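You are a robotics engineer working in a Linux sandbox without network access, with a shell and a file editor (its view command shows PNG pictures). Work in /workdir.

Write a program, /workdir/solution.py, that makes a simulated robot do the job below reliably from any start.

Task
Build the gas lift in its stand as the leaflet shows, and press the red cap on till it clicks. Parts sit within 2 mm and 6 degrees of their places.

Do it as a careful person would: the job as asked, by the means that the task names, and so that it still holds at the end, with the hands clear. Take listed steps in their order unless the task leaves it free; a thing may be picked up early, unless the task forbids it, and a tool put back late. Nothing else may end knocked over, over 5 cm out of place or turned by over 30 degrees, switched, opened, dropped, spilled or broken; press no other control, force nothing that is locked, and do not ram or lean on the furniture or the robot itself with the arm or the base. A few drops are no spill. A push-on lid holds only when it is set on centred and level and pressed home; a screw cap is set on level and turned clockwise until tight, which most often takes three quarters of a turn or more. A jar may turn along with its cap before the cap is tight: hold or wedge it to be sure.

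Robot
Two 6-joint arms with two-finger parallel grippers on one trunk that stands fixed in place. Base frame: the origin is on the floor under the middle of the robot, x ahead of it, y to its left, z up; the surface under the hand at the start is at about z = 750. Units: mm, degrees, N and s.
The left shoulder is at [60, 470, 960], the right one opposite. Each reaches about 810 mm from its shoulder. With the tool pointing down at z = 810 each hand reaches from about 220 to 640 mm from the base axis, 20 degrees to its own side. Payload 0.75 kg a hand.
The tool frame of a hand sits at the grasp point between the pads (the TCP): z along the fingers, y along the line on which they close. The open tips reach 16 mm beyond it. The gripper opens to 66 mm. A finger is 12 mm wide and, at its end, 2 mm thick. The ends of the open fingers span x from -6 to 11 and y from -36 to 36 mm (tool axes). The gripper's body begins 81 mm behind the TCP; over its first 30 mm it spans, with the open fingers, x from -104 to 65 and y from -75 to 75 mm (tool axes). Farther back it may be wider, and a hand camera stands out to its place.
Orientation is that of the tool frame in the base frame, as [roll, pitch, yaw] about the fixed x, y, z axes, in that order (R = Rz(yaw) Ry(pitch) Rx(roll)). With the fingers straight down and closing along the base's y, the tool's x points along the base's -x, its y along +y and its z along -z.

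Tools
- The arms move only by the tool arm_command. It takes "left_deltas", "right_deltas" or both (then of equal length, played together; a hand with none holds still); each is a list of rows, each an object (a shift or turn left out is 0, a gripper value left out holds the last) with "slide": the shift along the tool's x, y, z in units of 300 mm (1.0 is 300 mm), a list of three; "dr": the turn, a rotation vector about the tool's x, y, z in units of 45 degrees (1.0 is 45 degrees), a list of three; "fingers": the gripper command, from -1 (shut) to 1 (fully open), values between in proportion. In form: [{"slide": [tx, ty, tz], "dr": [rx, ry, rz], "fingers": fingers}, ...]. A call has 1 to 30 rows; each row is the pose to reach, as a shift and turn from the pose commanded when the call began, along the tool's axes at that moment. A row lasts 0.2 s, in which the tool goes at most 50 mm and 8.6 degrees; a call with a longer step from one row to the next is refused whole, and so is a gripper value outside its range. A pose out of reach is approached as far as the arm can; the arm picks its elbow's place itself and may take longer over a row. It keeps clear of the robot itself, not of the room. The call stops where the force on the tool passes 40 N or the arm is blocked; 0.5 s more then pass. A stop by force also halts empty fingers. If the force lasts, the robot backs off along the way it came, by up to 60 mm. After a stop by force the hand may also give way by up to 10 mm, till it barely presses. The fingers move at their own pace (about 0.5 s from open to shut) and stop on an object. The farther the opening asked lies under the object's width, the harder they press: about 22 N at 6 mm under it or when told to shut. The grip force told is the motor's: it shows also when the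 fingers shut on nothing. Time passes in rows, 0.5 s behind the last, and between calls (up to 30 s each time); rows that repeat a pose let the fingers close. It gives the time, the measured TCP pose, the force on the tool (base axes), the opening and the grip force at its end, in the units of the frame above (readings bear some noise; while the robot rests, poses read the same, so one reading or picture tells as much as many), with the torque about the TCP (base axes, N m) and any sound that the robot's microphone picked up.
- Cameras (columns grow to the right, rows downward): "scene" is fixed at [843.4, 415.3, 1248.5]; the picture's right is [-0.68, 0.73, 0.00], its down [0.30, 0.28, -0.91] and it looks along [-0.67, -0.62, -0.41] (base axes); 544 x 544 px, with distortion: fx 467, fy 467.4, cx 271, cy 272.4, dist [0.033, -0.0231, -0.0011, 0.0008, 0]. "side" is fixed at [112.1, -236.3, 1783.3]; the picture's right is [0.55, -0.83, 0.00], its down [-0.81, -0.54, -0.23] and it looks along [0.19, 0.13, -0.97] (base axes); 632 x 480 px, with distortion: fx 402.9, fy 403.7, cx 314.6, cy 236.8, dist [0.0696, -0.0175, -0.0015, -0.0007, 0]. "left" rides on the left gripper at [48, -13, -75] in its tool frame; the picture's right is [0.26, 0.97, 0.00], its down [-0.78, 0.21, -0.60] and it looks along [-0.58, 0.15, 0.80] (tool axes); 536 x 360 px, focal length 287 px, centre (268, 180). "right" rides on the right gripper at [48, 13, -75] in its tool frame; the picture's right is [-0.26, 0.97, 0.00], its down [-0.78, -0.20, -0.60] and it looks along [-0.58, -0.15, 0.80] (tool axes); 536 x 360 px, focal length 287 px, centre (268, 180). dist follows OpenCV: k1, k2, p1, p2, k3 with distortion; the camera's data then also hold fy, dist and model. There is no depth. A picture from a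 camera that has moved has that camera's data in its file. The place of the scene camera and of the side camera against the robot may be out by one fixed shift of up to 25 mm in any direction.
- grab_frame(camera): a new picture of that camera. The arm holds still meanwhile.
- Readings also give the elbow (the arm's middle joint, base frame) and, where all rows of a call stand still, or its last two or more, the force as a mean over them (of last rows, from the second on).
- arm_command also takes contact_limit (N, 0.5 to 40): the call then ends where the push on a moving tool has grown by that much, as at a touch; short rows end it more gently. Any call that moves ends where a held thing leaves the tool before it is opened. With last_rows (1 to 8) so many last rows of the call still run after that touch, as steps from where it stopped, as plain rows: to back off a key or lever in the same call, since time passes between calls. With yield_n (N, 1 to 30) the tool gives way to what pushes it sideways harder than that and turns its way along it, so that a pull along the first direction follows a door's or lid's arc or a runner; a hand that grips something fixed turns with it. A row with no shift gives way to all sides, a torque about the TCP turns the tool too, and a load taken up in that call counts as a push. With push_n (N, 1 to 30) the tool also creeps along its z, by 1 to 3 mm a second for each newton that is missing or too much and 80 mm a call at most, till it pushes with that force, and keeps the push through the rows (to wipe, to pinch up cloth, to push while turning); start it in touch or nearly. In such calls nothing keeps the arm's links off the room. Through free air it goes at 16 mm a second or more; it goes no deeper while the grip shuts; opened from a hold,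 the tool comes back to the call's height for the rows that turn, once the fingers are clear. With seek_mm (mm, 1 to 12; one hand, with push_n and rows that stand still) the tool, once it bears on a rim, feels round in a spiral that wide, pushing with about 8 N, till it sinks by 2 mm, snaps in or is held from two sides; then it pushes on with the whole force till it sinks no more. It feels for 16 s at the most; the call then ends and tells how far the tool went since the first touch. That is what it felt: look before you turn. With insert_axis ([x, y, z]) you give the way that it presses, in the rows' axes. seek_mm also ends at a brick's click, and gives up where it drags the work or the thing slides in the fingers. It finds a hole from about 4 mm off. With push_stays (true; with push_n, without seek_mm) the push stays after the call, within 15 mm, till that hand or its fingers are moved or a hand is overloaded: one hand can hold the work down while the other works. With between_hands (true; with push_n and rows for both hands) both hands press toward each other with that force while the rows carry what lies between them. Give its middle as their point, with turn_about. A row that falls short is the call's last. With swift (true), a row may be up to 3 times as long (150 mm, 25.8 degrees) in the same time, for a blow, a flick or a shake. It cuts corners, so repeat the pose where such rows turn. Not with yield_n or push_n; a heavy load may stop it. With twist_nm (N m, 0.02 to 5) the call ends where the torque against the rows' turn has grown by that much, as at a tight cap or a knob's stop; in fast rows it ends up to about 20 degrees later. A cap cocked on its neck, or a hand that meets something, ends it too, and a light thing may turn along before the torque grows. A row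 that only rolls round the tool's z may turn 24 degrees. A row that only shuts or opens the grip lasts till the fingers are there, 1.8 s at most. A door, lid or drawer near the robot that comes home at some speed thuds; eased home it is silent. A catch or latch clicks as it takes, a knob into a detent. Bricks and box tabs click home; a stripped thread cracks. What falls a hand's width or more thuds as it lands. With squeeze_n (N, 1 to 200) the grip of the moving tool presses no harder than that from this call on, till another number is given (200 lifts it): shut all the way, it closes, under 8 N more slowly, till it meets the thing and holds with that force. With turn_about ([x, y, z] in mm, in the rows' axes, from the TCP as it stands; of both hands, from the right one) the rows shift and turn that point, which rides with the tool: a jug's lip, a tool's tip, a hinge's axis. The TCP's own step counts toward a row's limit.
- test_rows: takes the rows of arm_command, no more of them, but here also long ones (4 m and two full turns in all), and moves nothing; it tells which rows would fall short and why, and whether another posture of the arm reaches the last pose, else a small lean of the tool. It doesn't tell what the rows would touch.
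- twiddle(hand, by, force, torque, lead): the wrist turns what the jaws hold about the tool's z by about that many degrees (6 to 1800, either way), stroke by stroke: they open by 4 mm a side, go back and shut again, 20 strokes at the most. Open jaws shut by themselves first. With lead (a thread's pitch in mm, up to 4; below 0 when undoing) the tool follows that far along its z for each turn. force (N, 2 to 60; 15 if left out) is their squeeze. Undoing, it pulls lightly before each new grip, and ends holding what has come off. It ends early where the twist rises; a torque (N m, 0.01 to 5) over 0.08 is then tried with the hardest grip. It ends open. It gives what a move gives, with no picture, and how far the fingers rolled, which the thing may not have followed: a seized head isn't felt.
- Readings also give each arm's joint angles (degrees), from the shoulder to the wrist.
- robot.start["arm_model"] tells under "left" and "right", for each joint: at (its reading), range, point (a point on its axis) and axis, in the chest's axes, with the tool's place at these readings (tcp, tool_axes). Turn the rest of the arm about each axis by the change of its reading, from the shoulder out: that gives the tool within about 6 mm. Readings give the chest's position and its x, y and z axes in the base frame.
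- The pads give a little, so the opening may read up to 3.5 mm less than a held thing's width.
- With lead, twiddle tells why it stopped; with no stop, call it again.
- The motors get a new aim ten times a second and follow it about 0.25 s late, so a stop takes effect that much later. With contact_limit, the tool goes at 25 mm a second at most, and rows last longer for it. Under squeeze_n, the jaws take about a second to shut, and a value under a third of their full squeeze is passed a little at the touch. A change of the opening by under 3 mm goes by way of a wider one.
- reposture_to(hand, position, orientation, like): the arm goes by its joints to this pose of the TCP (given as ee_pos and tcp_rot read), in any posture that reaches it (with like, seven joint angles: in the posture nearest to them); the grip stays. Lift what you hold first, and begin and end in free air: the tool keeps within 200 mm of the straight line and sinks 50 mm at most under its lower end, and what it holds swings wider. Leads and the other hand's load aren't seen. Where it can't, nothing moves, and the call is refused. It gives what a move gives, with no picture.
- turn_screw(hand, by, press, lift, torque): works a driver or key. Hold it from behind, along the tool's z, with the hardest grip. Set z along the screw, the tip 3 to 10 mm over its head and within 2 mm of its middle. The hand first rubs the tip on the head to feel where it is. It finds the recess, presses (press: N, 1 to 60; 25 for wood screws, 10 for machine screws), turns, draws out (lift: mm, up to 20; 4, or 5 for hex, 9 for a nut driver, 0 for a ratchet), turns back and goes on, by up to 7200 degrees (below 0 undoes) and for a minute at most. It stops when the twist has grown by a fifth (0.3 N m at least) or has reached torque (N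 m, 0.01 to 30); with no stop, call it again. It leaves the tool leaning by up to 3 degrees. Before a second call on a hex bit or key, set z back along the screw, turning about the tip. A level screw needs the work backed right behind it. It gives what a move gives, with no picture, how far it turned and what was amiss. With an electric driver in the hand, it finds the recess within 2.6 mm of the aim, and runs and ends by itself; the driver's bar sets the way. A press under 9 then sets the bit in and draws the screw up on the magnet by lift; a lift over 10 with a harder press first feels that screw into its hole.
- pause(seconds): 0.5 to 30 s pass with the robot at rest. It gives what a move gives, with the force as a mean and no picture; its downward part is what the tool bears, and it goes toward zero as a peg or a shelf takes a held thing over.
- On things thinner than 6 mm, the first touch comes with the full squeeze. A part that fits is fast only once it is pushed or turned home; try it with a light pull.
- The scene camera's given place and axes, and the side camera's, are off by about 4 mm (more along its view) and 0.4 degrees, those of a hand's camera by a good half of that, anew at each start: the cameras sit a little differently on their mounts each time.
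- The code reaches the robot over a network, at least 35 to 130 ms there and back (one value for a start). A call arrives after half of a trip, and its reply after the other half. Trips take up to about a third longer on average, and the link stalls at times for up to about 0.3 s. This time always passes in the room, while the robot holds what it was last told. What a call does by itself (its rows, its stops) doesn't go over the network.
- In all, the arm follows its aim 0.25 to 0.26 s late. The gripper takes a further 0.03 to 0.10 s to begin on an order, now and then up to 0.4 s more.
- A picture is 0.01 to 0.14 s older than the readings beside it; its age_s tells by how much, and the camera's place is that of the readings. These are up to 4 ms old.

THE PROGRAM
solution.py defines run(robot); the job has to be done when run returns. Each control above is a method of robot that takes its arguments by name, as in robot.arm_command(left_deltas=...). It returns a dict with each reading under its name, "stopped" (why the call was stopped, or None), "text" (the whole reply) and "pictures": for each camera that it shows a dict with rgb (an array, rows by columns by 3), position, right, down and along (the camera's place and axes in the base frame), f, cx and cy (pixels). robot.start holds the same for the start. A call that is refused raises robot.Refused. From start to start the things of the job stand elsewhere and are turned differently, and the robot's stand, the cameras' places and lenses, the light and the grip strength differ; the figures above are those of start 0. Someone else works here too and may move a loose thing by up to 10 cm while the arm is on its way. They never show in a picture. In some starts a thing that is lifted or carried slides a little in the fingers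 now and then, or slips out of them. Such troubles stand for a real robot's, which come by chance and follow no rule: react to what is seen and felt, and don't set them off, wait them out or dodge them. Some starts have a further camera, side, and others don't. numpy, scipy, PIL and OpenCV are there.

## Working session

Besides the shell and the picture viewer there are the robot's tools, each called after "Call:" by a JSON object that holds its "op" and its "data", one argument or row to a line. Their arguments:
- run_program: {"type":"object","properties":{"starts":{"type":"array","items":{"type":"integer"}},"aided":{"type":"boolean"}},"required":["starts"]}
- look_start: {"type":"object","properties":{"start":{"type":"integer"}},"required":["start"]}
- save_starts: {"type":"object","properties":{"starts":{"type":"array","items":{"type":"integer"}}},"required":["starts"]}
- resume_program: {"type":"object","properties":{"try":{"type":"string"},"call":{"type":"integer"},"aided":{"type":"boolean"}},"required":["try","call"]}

Start 0 reads:
time_s: 0.0
left_ee_pos: [345.9, 69.5, 964.4]
left_tcp_rot: [178.9, -0.8, 179.8]
left_force: [0.4, 0.3, -0.4]
left_torque: [-0.02, -0.04, -0.04]
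left_gripper_width: 65.9
left_grasp_force: 0.1
left_joint angles: [54.5, 29.1, 0.0, 66.4, 0.0, 85.8, 54.2]
left_elbow: [175.2, 309.1, 1192.9]
right_ee_pos: [498.3, -469.7, 958.7]
right_tcp_rot: [180.0, -1.2, -179.9]
right_force: [0.8, 0.3, 0.3]
right_torque: [0.01, -0.02, -0.01]
right_gripper_width: 65.9
right_grasp_force: 0.0
right_joint angles: [0.1, 18.2, 0.0, 84.8, 0.0, 78.2, -0.1]
right_elbow: [210.0, -469.8, 1225.9]
chest position: [-0.1, 0.1, 960.0]
chest axes: [[1.0, 0.0, 0.0], [0.0, 1.0, 0.0], [0.0, 0.0, 1.0]]
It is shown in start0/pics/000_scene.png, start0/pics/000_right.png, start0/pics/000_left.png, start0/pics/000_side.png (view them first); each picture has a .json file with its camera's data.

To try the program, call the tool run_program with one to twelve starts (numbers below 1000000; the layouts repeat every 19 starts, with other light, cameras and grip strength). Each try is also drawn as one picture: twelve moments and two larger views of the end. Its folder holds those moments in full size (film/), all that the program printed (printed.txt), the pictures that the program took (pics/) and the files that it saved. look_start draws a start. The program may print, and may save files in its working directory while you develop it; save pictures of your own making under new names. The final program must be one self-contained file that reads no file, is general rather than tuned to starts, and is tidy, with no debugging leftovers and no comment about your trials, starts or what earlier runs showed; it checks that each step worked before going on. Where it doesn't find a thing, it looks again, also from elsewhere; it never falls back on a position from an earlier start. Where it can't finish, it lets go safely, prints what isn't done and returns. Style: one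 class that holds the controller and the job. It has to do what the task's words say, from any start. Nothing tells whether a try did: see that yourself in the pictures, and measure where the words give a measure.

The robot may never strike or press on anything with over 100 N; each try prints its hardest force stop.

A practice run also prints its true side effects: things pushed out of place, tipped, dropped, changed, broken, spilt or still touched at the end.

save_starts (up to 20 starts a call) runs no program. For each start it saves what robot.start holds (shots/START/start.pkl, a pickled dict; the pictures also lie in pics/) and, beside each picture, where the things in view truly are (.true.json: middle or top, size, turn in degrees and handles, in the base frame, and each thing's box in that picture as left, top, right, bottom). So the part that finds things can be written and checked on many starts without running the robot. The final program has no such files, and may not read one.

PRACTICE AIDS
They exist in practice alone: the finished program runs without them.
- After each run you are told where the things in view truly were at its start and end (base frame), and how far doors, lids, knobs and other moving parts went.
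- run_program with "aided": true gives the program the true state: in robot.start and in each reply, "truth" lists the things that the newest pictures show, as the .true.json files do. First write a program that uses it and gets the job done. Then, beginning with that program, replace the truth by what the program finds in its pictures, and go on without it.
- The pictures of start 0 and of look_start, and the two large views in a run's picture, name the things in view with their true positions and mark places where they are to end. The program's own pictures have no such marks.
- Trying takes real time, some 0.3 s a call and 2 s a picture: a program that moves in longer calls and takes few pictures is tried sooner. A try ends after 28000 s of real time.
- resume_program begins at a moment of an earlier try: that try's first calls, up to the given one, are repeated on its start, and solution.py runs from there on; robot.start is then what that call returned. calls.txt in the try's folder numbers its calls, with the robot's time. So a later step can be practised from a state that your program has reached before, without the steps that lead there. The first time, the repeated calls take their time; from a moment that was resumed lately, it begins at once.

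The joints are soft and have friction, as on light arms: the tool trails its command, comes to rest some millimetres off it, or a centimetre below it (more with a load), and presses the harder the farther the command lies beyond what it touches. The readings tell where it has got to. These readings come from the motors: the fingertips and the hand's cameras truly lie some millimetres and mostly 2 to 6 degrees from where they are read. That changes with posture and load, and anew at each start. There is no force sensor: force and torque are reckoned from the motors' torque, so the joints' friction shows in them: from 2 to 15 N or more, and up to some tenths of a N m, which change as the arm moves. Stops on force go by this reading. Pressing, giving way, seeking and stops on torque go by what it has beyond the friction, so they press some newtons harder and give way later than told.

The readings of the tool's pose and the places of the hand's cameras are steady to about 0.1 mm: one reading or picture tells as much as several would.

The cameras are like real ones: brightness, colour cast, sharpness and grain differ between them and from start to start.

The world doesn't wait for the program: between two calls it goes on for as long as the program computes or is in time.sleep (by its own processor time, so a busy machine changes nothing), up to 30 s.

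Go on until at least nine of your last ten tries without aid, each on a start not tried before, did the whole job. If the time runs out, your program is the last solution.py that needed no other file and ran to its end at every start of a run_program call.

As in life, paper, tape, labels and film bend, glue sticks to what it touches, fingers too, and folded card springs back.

View /workdir/start0/pics/000_scene.png

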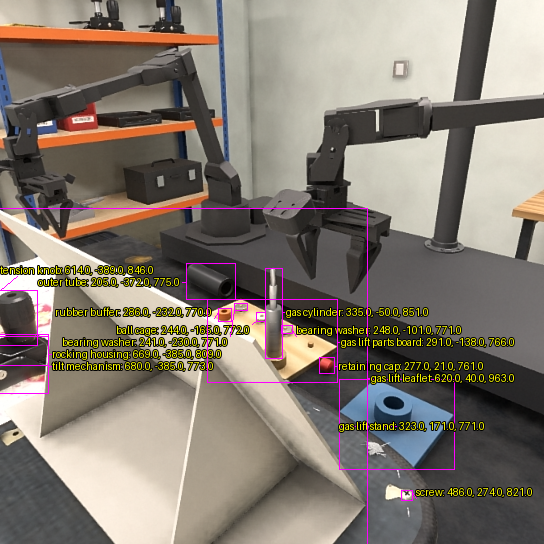

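View /workdir/start0/pics/000_right.png

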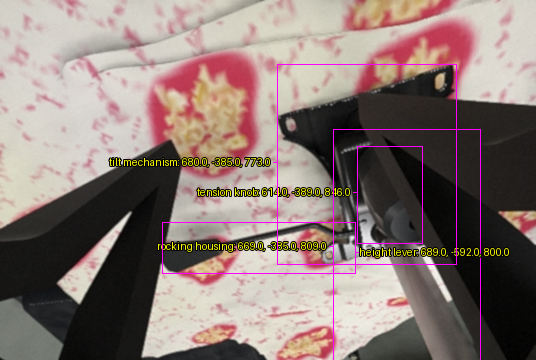

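View /workdir/start0/pics/000_left.png

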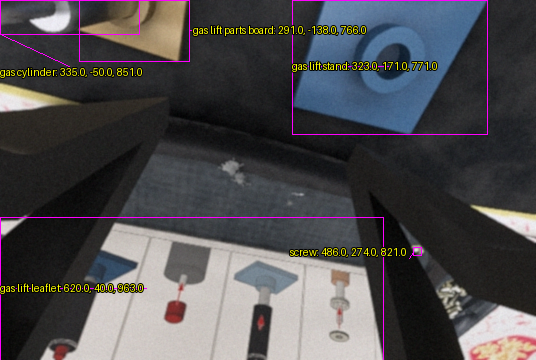

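View /workdir/start0/pics/000_side.png

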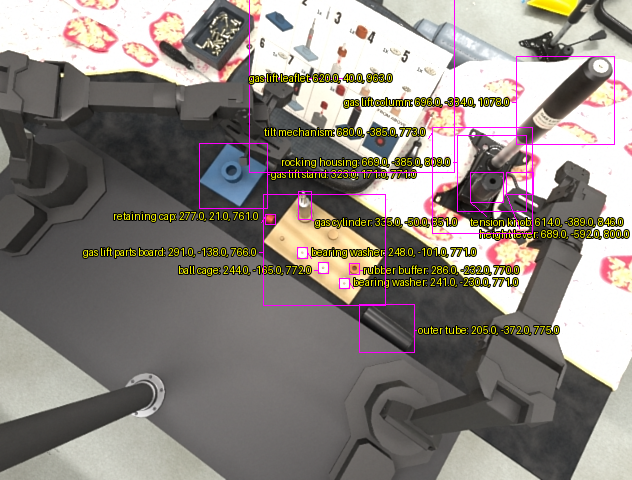

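```bash
cd /workdir; ls -laR . | head -50; for f in start0/pics/*.json; do echo $f; cat $f; echo; done; nproc; free -g; python3 -c "import cv2, numpy, scipy; print(cv2.__version__, numpy.__version__, scipy.__version__)"; python3 --version
```

```text
.:
total 16
drwxr-xr-x  4 agent agent 4096 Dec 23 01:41 .
drwxr-xr-x 22 root  root  4096 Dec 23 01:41 ..
drwxr-xr-x  2 agent agent 4096 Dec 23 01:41 pics
drwxr-xr-x  3 agent agent 4096 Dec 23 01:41 start0

./pics:
total 8
drwxr-xr-x 2 agent agent 4096 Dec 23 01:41 .
drwxr-xr-x 4 agent agent 4096 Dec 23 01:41 ..

./start0:
total 12
drwxr-xr-x 3 agent agent 4096 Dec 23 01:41 .
drwxr-xr-x 4 agent agent 4096 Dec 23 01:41 ..
drwxr-xr-x 2 agent agent 4096 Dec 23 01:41 pics

./start0/pics:
total 1376
drwxr-xr-x 2 agent agent   4096 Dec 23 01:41 .
drwxr-xr-x 3 agent agent   4096 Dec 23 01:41 ..
-rw-r--r-- 1 agent agent    194 Jan  1  1970 000_left.json
-rw-r--r-- 1 agent agent 282096 Jan  1  1970 000_left.png
-rw-r--r-- 1 agent agent    198 Jan  1  1970 000_right.json
-rw-r--r-- 1 agent agent 275209 Jan  1  1970 000_right.png
-rw-r--r-- 1 agent agent    270 Jan  1  1970 000_scene.json
-rw-r--r-- 1 agent agent 390820 Jan  1  1970 000_scene.png
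-rw-r--r-- 1 agent agent    277 Jan  1  1970 000_side.json
-rw-r--r-- 1 agent agent 428892 Jan  1  1970 000_side.png
start0/pics/000_left.json
{"position": [298.9, 56.0, 1039.3], "right": [-0.2529, 0.9672, 0.0233], "down": [0.7844, 0.1909, 0.5901], "along": [0.5663, 0.1675, -0.807], "f": 287.2, "cx": 268.0, "cy": 180.0, "age_s": 0.035}
start0/pics/000_right.json
{"position": [452.8, -456.9, 1034.2], "right": [0.2525, 0.9676, -0.0045], "down": [0.7893, -0.2032, 0.5794], "along": [0.5598, -0.1498, -0.815], "f": 287.2, "cx": 268.0, "cy": 180.0, "age_s": 0.047}
start0/pics/000_scene.json
{"position": [843.4, 415.3, 1248.5], "right": [-0.68, 0.7332, 0.0], "down": [0.2978, 0.2762, -0.9138], "along": [-0.67, -0.6214, -0.4061], "f": 467.0, "cx": 271.0, "cy": 272.4, "fy": 467.4, "dist": [0.033, -0.0231, -0.0011, 0.0008, 0], "model": "radial", "age_s": 0.096}
start0/pics/000_side.json
{"position": [112.1, -236.3, 1783.3], "right": [0.5535, -0.8328, 0.0], "down": [-0.8107, -0.5388, -0.2292], "along": [0.1909, 0.1269, -0.9734], "f": 402.9, "cx": 314.6, "cy": 236.8, "fy": 403.7, "dist": [0.0696, -0.0175, -0.0015, -0.0007, 0], "model": "radial", "age_s": 0.108}
2
               total        used        free      shared  buff/cache   available
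Mem:               3           0           3           0           0           3
Swap:              0           0           0
4.12.0 2.3.5 1.16.1
Python 3.13.15
```

Call:
{"op": "save_starts", "data": {
  "starts": [0,1,2,3,4,5,6,7,8,9,10,11,12,13,14,15,16,17,18]
}}

```text
shots/0: start.pkl, pics/000_scene.true.json, pics/000_right.true.json, pics/000_left.true.json, pics/000_side.true.json
shots/1: start.pkl, pics/000_scene.true.json, pics/000_right.true.json, pics/000_left.true.json, pics/000_side.true.json
shots/2: start.pkl, pics/000_scene.true.json, pics/000_right.true.json, pics/000_left.true.json, pics/000_side.true.json
shots/3: start.pkl, pics/000_scene.true.json, pics/000_right.true.json, pics/000_left.true.json, pics/000_side.true.json
shots/4: start.pkl, pics/000_scene.true.json, pics/000_right.true.json, pics/000_left.true.json, pics/000_side.true.json
shots/5: start.pkl, pics/000_scene.true.json, pics/000_right.true.json, pics/000_left.true.json, pics/000_side.true.json
shots/6: start.pkl, pics/000_scene.true.json, pics/000_right.true.json, pics/000_left.true.json, pics/000_side.true.json
shots/7: start.pkl, pics/000_scene.true.json, pics/000_right.true.json, pics/000_left.true.json, pics/000_side.true.json
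shots/8: start.pkl, pics/000_scene.true.json, pics/000_right.true.json, pics/000_left.true.json, pics/000_side.true.json
shots/9: start.pkl, pics/000_scene.true.json, pics/000_right.true.json, pics/000_left.true.json, pics/000_side.true.json
shots/10: start.pkl, pics/000_scene.true.json, pics/000_right.true.json, pics/000_left.true.json, pics/000_side.true.json
shots/11: start.pkl, pics/000_scene.true.json, pics/000_right.true.json, pics/000_left.true.json, pics/000_side.true.json
shots/12: start.pkl, pics/000_scene.true.json, pics/000_right.true.json, pics/000_left.true.json, pics/000_side.true.json
shots/13: start.pkl, pics/000_scene.true.json, pics/000_right.true.json, pics/000_left.true.json, pics/000_side.true.json
shots/14: start.pkl, pics/000_scene.true.json, pics/000_right.true.json, pics/000_left.true.json, pics/000_side.true.json
shots/15: start.pkl, pics/000_scene.true.json, pics/000_right.true.json, pics/000_left.true.json, pics/000_side.true.json
shots/16: start.pkl, pics/000_scene.true.json, pics/000_right.true.json, pics/000_left.true.json, pics/000_side.true.json
shots/17: start.pkl, pics/000_scene.true.json, pics/000_right.true.json, pics/000_left.true.json, pics/000_side.true.json
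shots/18: start.pkl, pics/000_scene.true.json, pics/000_right.true.json, pics/000_left.true.json, pics/000_side.true.json
```

```bash
cd /workdir; ls -R shots/0; cat shots/0/pics/000_side.true.json; echo; cat shots/0/pics/000_scene.true.json; python3 -c "
import pickle
d=pickle.load(open('shots/0/start.pkl','rb'))
for k,v in d.items():
    if k=='pictures':
        for c,p in v.items():
            print(c,{kk:(vv if kk!='rgb' else vv.shape) for kk,vv in p.items()})
    else: print(k,repr(v))
"
```

```text
shots/0:
pics
start.pkl

shots/0/pics:
000_left.json
000_left.png
000_left.true.json
000_right.json
000_right.png
000_right.true.json
000_scene.json
000_scene.png
000_scene.true.json
000_side.json
000_side.png
000_side.true.json
{"time_s": 0.0, "things": [{"name": "gas lift stand", "centre": [323.0, 171.0, 771.0], "size": [130.0, 130.0, 42.0], "yaw": -89.0, "tilt": 0, "foot_top_z": [750.0, 792.0], "box": [199, 143, 267, 208]}, {"name": "gas cylinder", "centre": [335.0, -50.0, 851.0], "size": [28.0, 28.0, 179.0], "yaw": -93.0, "tilt": 0, "foot_top_z": [762.0, 941.0], "box": [298, 191, 311, 219]}, {"name": "rubber buffer", "centre": [286.0, -232.0, 770.0], "size": [26.0, 26.0, 16.0], "yaw": -16.0, "tilt": 0, "foot_top_z": [762.0, 778.0], "box": [349, 263, 359, 274]}, {"name": "bearing washer", "centre": [248.0, -101.0, 771.0], "size": [26.0, 26.0, 2.0], "yaw": -93.0, "tilt": 0, "foot_top_z": [770.0, 772.0], "box": [297, 247, 307, 258]}, {"name": "ball cage", "centre": [244.0, -165.0, 772.0], "size": [26.0, 26.0, 5.0], "yaw": -93.0, "tilt": 0, "foot_top_z": [770.0, 775.0], "box": [318, 262, 328, 273]}, {"name": "bearing washer", "centre": [241.0, -230.0, 771.0], "size": [26.0, 26.0, 2.0], "yaw": -93.0, "tilt": 0, "foot_top_z": [770.0, 772.0], "box": [339, 278, 349, 288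]}, {"name": "outer tube", "centre": [205.0, -372.0, 775.0], "size": [50.0, 50.0, 126.0], "yaw": -3.0, "tilt": 90, "foot_top_z": [746.0, 804.0], "box": [359, 304, 414, 352]}, {"name": "retaining cap", "centre": [277.0, 21.0, 761.0], "size": [22.0, 22.0, 19.0], "yaw": 5.0, "tilt": 90, "foot_top_z": [747.0, 774.0], "box": [265, 214, 275, 224]}, {"name": "tension knob", "centre": [614.0, -389.0, 846.0], "handles": [[614.0, -389.0, 862.0]], "moves": "turns", "axis": [0.0, 0.0, -1.0], "pivot": [614.0, -389.0, 800.0], "now": 720.0, "shut_open": [0.0, 2160.0], "box": [470, 172, 503, 202]}, {"name": "rocking housing", "centre": [669.0, -385.0, 809.0], "moves": "turns", "axis": [-0.06, 1.0, 0.0], "pivot": [674.0, -385.0, 779.0], "now": -0.0, "shut_open": [0.0, 12.0], "box": [457, 135, 526, 211]}, {"name": "gas lift column", "centre": [696.0, -384.0, 1078.0], "moves": "slides", "axis": [0.0, 0.0, 1.0], "now": 100.0, "shut_open": [0.0, 100.0], "box": [516, 56, 614, 144]}, {"name": "gas lift leaflet", "centre": [620.0, 40.0, 963.0], "size": [420.0, 193.0, 265.0], "yaw": -90.0, "tilt": 0, "foot_top_z": [830.0, 1095.0], "box": [249, -11, 454, 172]}, {"name": "height lever", "centre": [689.0, -592.0, 800.0], "handles": [[690.0, -624.0, 800.0]], "moves": "turns", "axis": [1.0, 0.06, 0.0], "pivot": [699.0, -420.0, 802.0], "now": -0.0, "shut_open": [0.0, 10.0], "box": [506, 172, 533, 194]}, {"name": "tilt mechanism", "centre": [680.0, -385.0, 773.0], "size": [177.0, 242.0, 47.0], "yaw": -86.0, "tilt": 0, "foot_top_z": [750.0, 797.0], "box": [432, 127, 532, 233]}, {"name": "screw", "centre": [486.0, 274.0, 821.0], "size": [11.0, 11.0, 26.0], "yaw": -90.0, "tilt": 0, "foot_top_z": [808.0, 834.0]}, {"name": "gas lift parts board", "centre": [291.0, -138.0, 766.0], "size": [270.0, 160.0, 32.0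], "yaw": -93.0, "tilt": 0, "foot_top_z": [750.0, 782.0], "box": [263, 194, 385, 305]}]}
{"time_s": 0.0, "things": [{"name": "gas lift stand", "centre": [323.0, 171.0, 771.0], "size": [130.0, 130.0, 42.0], "yaw": -89.0, "tilt": 0, "foot_top_z": [750.0, 792.0], "box": [339, 379, 454, 469]}, {"name": "gas cylinder", "centre": [335.0, -50.0, 851.0], "size": [28.0, 28.0, 179.0], "yaw": -93.0, "tilt": 0, "foot_top_z": [762.0, 941.0], "box": [265, 268, 282, 358]}, {"name": "rubber buffer", "centre": [286.0, -232.0, 770.0], "size": [26.0, 26.0, 16.0], "yaw": -16.0, "tilt": 0, "foot_top_z": [762.0, 778.0], "box": [218, 308, 231, 321]}, {"name": "bearing washer", "centre": [248.0, -101.0, 771.0], "size": [26.0, 26.0, 2.0], "yaw": -93.0, "tilt": 0, "foot_top_z": [770.0, 772.0], "box": [281, 325, 292, 333]}, {"name": "ball cage", "centre": [244.0, -165.0, 772.0], "size": [26.0, 26.0, 5.0], "yaw": -93.0, "tilt": 0, "foot_top_z": [770.0, 775.0], "box": [256, 312, 265, 321]}, {"name": "bearing washer", "centre": [241.0, -230.0, 771.0], "size": [26.0, 26.0, 2.0], "yaw": -93.0, "tilt": 0, "foot_top_z": [770.0, 772.0], "box": [234, 303, 247, 310]}, {"name": "outer tube", "centre": [205.0, -372.0, 775.0], "size": [50.0, 50.0, 126.0], "yaw": -3.0, "tilt": 90, "foot_top_z": [746.0, 804.0], "box": [186, 263, 235, 299]}, {"name": "retaining cap", "centre": [277.0, 21.0, 761.0], "size": [22.0, 22.0, 19.0], "yaw": 5.0, "tilt": 90, "foot_top_z": [747.0, 774.0], "box": [319, 357, 334, 373]}, {"name": "tension knob", "centre": [614.0, -389.0, 846.0], "handles": [[614.0, -389.0, 862.0]], "moves": "turns", "axis": [0.0, 0.0, -1.0], "pivot": [614.0, -389.0, 800.0], "now": 720.0, "shut_open": [0.0, 2160.0], "box": [-3, 290, 37, 345]}, {"name": "rocking housing", "centre": [669.0, -385.0, 809.0], "moves":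 "turns", "axis": [-0.06, 1.0, 0.0], "pivot": [674.0, -385.0, 779.0], "now": -0.0, "shut_open": [0.0, 12.0], "box": [-3, 336, 48, 365]}, {"name": "gas lift column", "centre": [696.0, -384.0, 1078.0], "moves": "slides", "axis": [0.0, 0.0, 1.0], "now": 100.0, "shut_open": [0.0, 100.0]}, {"name": "gas lift leaflet", "centre": [620.0, 40.0, 963.0], "size": [420.0, 193.0, 265.0], "yaw": -90.0, "tilt": 0, "foot_top_z": [830.0, 1095.0], "box": [-4, 208, 367, 547]}, {"name": "height lever", "centre": [689.0, -592.0, 800.0], "handles": [[690.0, -624.0, 800.0]], "moves": "turns", "axis": [1.0, 0.06, 0.0], "pivot": [699.0, -420.0, 802.0], "now": -0.0, "shut_open": [0.0, 10.0]}, {"name": "tilt mechanism", "centre": [680.0, -385.0, 773.0], "size": [177.0, 242.0, 47.0], "yaw": -86.0, "tilt": 0, "foot_top_z": [750.0, 797.0], "box": [-3, 334, 48, 393]}, {"name": "screw", "centre": [486.0, 274.0, 821.0], "size": [11.0, 11.0, 26.0], "yaw": -90.0, "tilt": 0, "foot_top_z": [808.0, 834.0], "box": [401, 490, 412, 500]}, {"name": "gas lift parts board", "centre": [291.0, -138.0, 766.0], "size": [270.0, 160.0, 32.0], "yaw": -93.0, "tilt": 0, "foot_top_z": [750.0, 782.0], "box": [207, 299, 337, 382]}]}stopped None
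text 'time_s: 0.0\nleft_ee_pos: [345.9, 69.5, 964.4]\nleft_tcp_rot: [178.9, -0.8, 179.8]\nleft_force: [0.4, 0.3, -0.4]\nleft_torque: [-0.02, -0.04, -0.04]\nleft_gripper_width: 65.9\nleft_grasp_force: 0.1\nleft_joint angles: [54.5, 29.1, 0.0, 66.4, 0.0, 85.8, 54.2]\nleft_elbow: [175.2, 309.1, 1192.9]\nright_ee_pos: [498.3, -469.7, 958.7]\nright_tcp_rot: [180.0, -1.2, -179.9]\nright_force: [0.8, 0.3, 0.3]\nright_torque: [0.01, -0.02, -0.01]\nright_gripper_width: 65.9\nright_grasp_force: 0.0\nright_joint angles: [0.1, 18.2, 0.0, 84.8, 0.0, 78.2, -0.1]\nright_elbow: [210.0, -469.8, 1225.9]\nchest position: [-0.1, 0.1, 960.0]\nchest axes: [[1.0, 0.0, 0.0], [0.0, 1.0, 0.0], [0.0, 0.0, 1.0]]'
time_s 0.0
left_ee_pos [345.9, 69.5, 964.4]
left_tcp_rot [178.9, -0.8, 179.8]
left_force [0.4, 0.3, -0.4]
left_torque [-0.02, -0.04, -0.04]
left_gripper_width 65.9
left_grasp_force 0.1
left_joint angles [54.5, 29.1, 0.0, 66.4, 0.0, 85.8, 54.2]
left_elbow [175.2, 309.1, 1192.9]
right_ee_pos [498.3, -469.7, 958.7]
right_tcp_rot [180.0, -1.2, -179.9]
right_force [0.8, 0.3, 0.3]
right_torque [0.01, -0.02, -0.01]
right_gripper_width 65.9
right_grasp_force 0.0
right_joint angles [0.1, 18.2, 0.0, 84.8, 0.0, 78.2, -0.1]
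right_elbow [210.0, -469.8, 1225.9]
chest position [-0.1, 0.1, 960.0]
chest axes [[1.0, 0.0, 0.0], [0.0, 1.0, 0.0], [0.0, 0.0, 1.0]]
scene {'position': array([ 843.4,  415.3, 1248.5]), 'right': array([-0.68  ,  0.7332,  0.    ]), 'down': array([ 0.2978,  0.2762, -0.9138]), 'along': array([-0.67  , -0.6214, -0.4061]), 'f': 467.0, 'cx': 271.0, 'cy': 272.4, 'fy': 467.4, 'dist': array([ 0.033 , -0.0231, -0.0011,  0.0008,  0.    ]), 'model': 'radial', 'age_s': 0.096, 'rgb': (544, 544, 3)}
right {'position': array([ 452.8, -456.9, 1034.2]), 'right': array([ 0.2525,  0.9676, -0.0045]), 'down': array([ 0.7893, -0.2032,  0.5794]), 'along': array([ 0.5598, -0.1498, -0.815 ]), 'f': 287.2, 'cx': 268.0, 'cy': 180.0, 'age_s': 0.047, 'rgb': (360, 536, 3)}
left {'position': array([ 298.9,   56. , 1039.3]), 'right': array([-0.2529,  0.9672,  0.0233]), 'down': array([0.7844, 0.1909, 0.5901]), 'along': array([ 0.5663,  0.1675, -0.807 ]), 'f': 287.2, 'cx': 268.0, 'cy': 180.0, 'age_s': 0.035, 'rgb': (360, 536, 3)}
side {'position': array([ 112.1, -236.3, 1783.3]), 'right': array([ 0.5535, -0.8328,  0.    ]), 'down': array([-0.8107, -0.5388, -0.2292]), 'along': array([ 0.1909,  0.1269, -0.9734]), 'f': 402.9, 'cx': 314.6, 'cy': 236.8, 'fy': 403.7, 'dist': array([ 0.0696, -0.0175, -0.0015, -0.0007,  0.    ]), 'model': 'radial', 'age_s': 0.108, 'rgb': (480, 632, 3)}
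arm_model {'left': {'at': [54.5, 29.15, 0.01, 66.36, 0.03, 85.83, 54.2], 'range': [[-175.0, 175.0], [-104.0, 70.0], [0.0, 0.0], [2.0, 178.0], [-175.0, 175.0], [-105.0, 126.0], [-175.0, 175.0]], 'point': [[60.0, 470.0, -48.0], [60.0, 470.0, 0.0], [60.0, 470.0, 0.0], [175.0, 308.7, 233.0], [290.6, 146.6, 213.8], [348.4, 65.6, 204.2], [347.0, 67.6, 99.5]], 'axis': [[0.0, 0.0, -1.0], [0.8141, 0.5807, 0.0], [0.0, 0.0, 0.0], [0.8141, 0.5807, 0.0], [-0.578, 0.8104, 0.096], [0.8141, 0.5807, -0.0006], [0.014, -0.0187, 0.9997]], 'slides': [False, False, False, False, False, False, False], 'tcp': [345.7, 69.3, 4.5], 'tool_axes': [[-0.9999, 0.0042, 0.0133], [0.0045, 0.9998, 0.0187], [-0.0132, 0.0187, -0.9997]]}, 'right': {'at': [0.06, 18.23, 0.0, 84.83, -0.03, 78.21, -0.1], 'range': [[-175.0, 175.0], [-104.0, 70.0], [0.0, 0.0], [2.0, 178.0], [-175.0, 175.0], [-105.0, 126.0], [-175.0, 175.0]], 'point': [[60.0, -470.0, -48.1], [60.0, -470.0, 0.0], [60.0, -470.0, 0.0], [210.4, -469.8, 266.3], [405.2, -469.6, 221.1], [502.6, -469.5, 198.5], [500.3, -469.6, 93.8]], 'axis': [[0.0, 0.0, 1.0], [-0.0011, 1.0, 0.0], [0.0, 0.0, 0.0], [-0.0011, 1.0, 0.0], [0.9741, 0.0011, -0.226], [-0.0013, 1.0, -0.0005], [-0.0222, -0.0006, -0.9998]], 'slides': [False, False, False, False, False, False, False], 'tcp': [498.3, -469.6, -1.2], 'tool_axes': [[-0.9998, -0.0021, 0.0214], [-0.0021, 1.0, -0.0005], [-0.0214, -0.0006, -0.9998]]}}
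```

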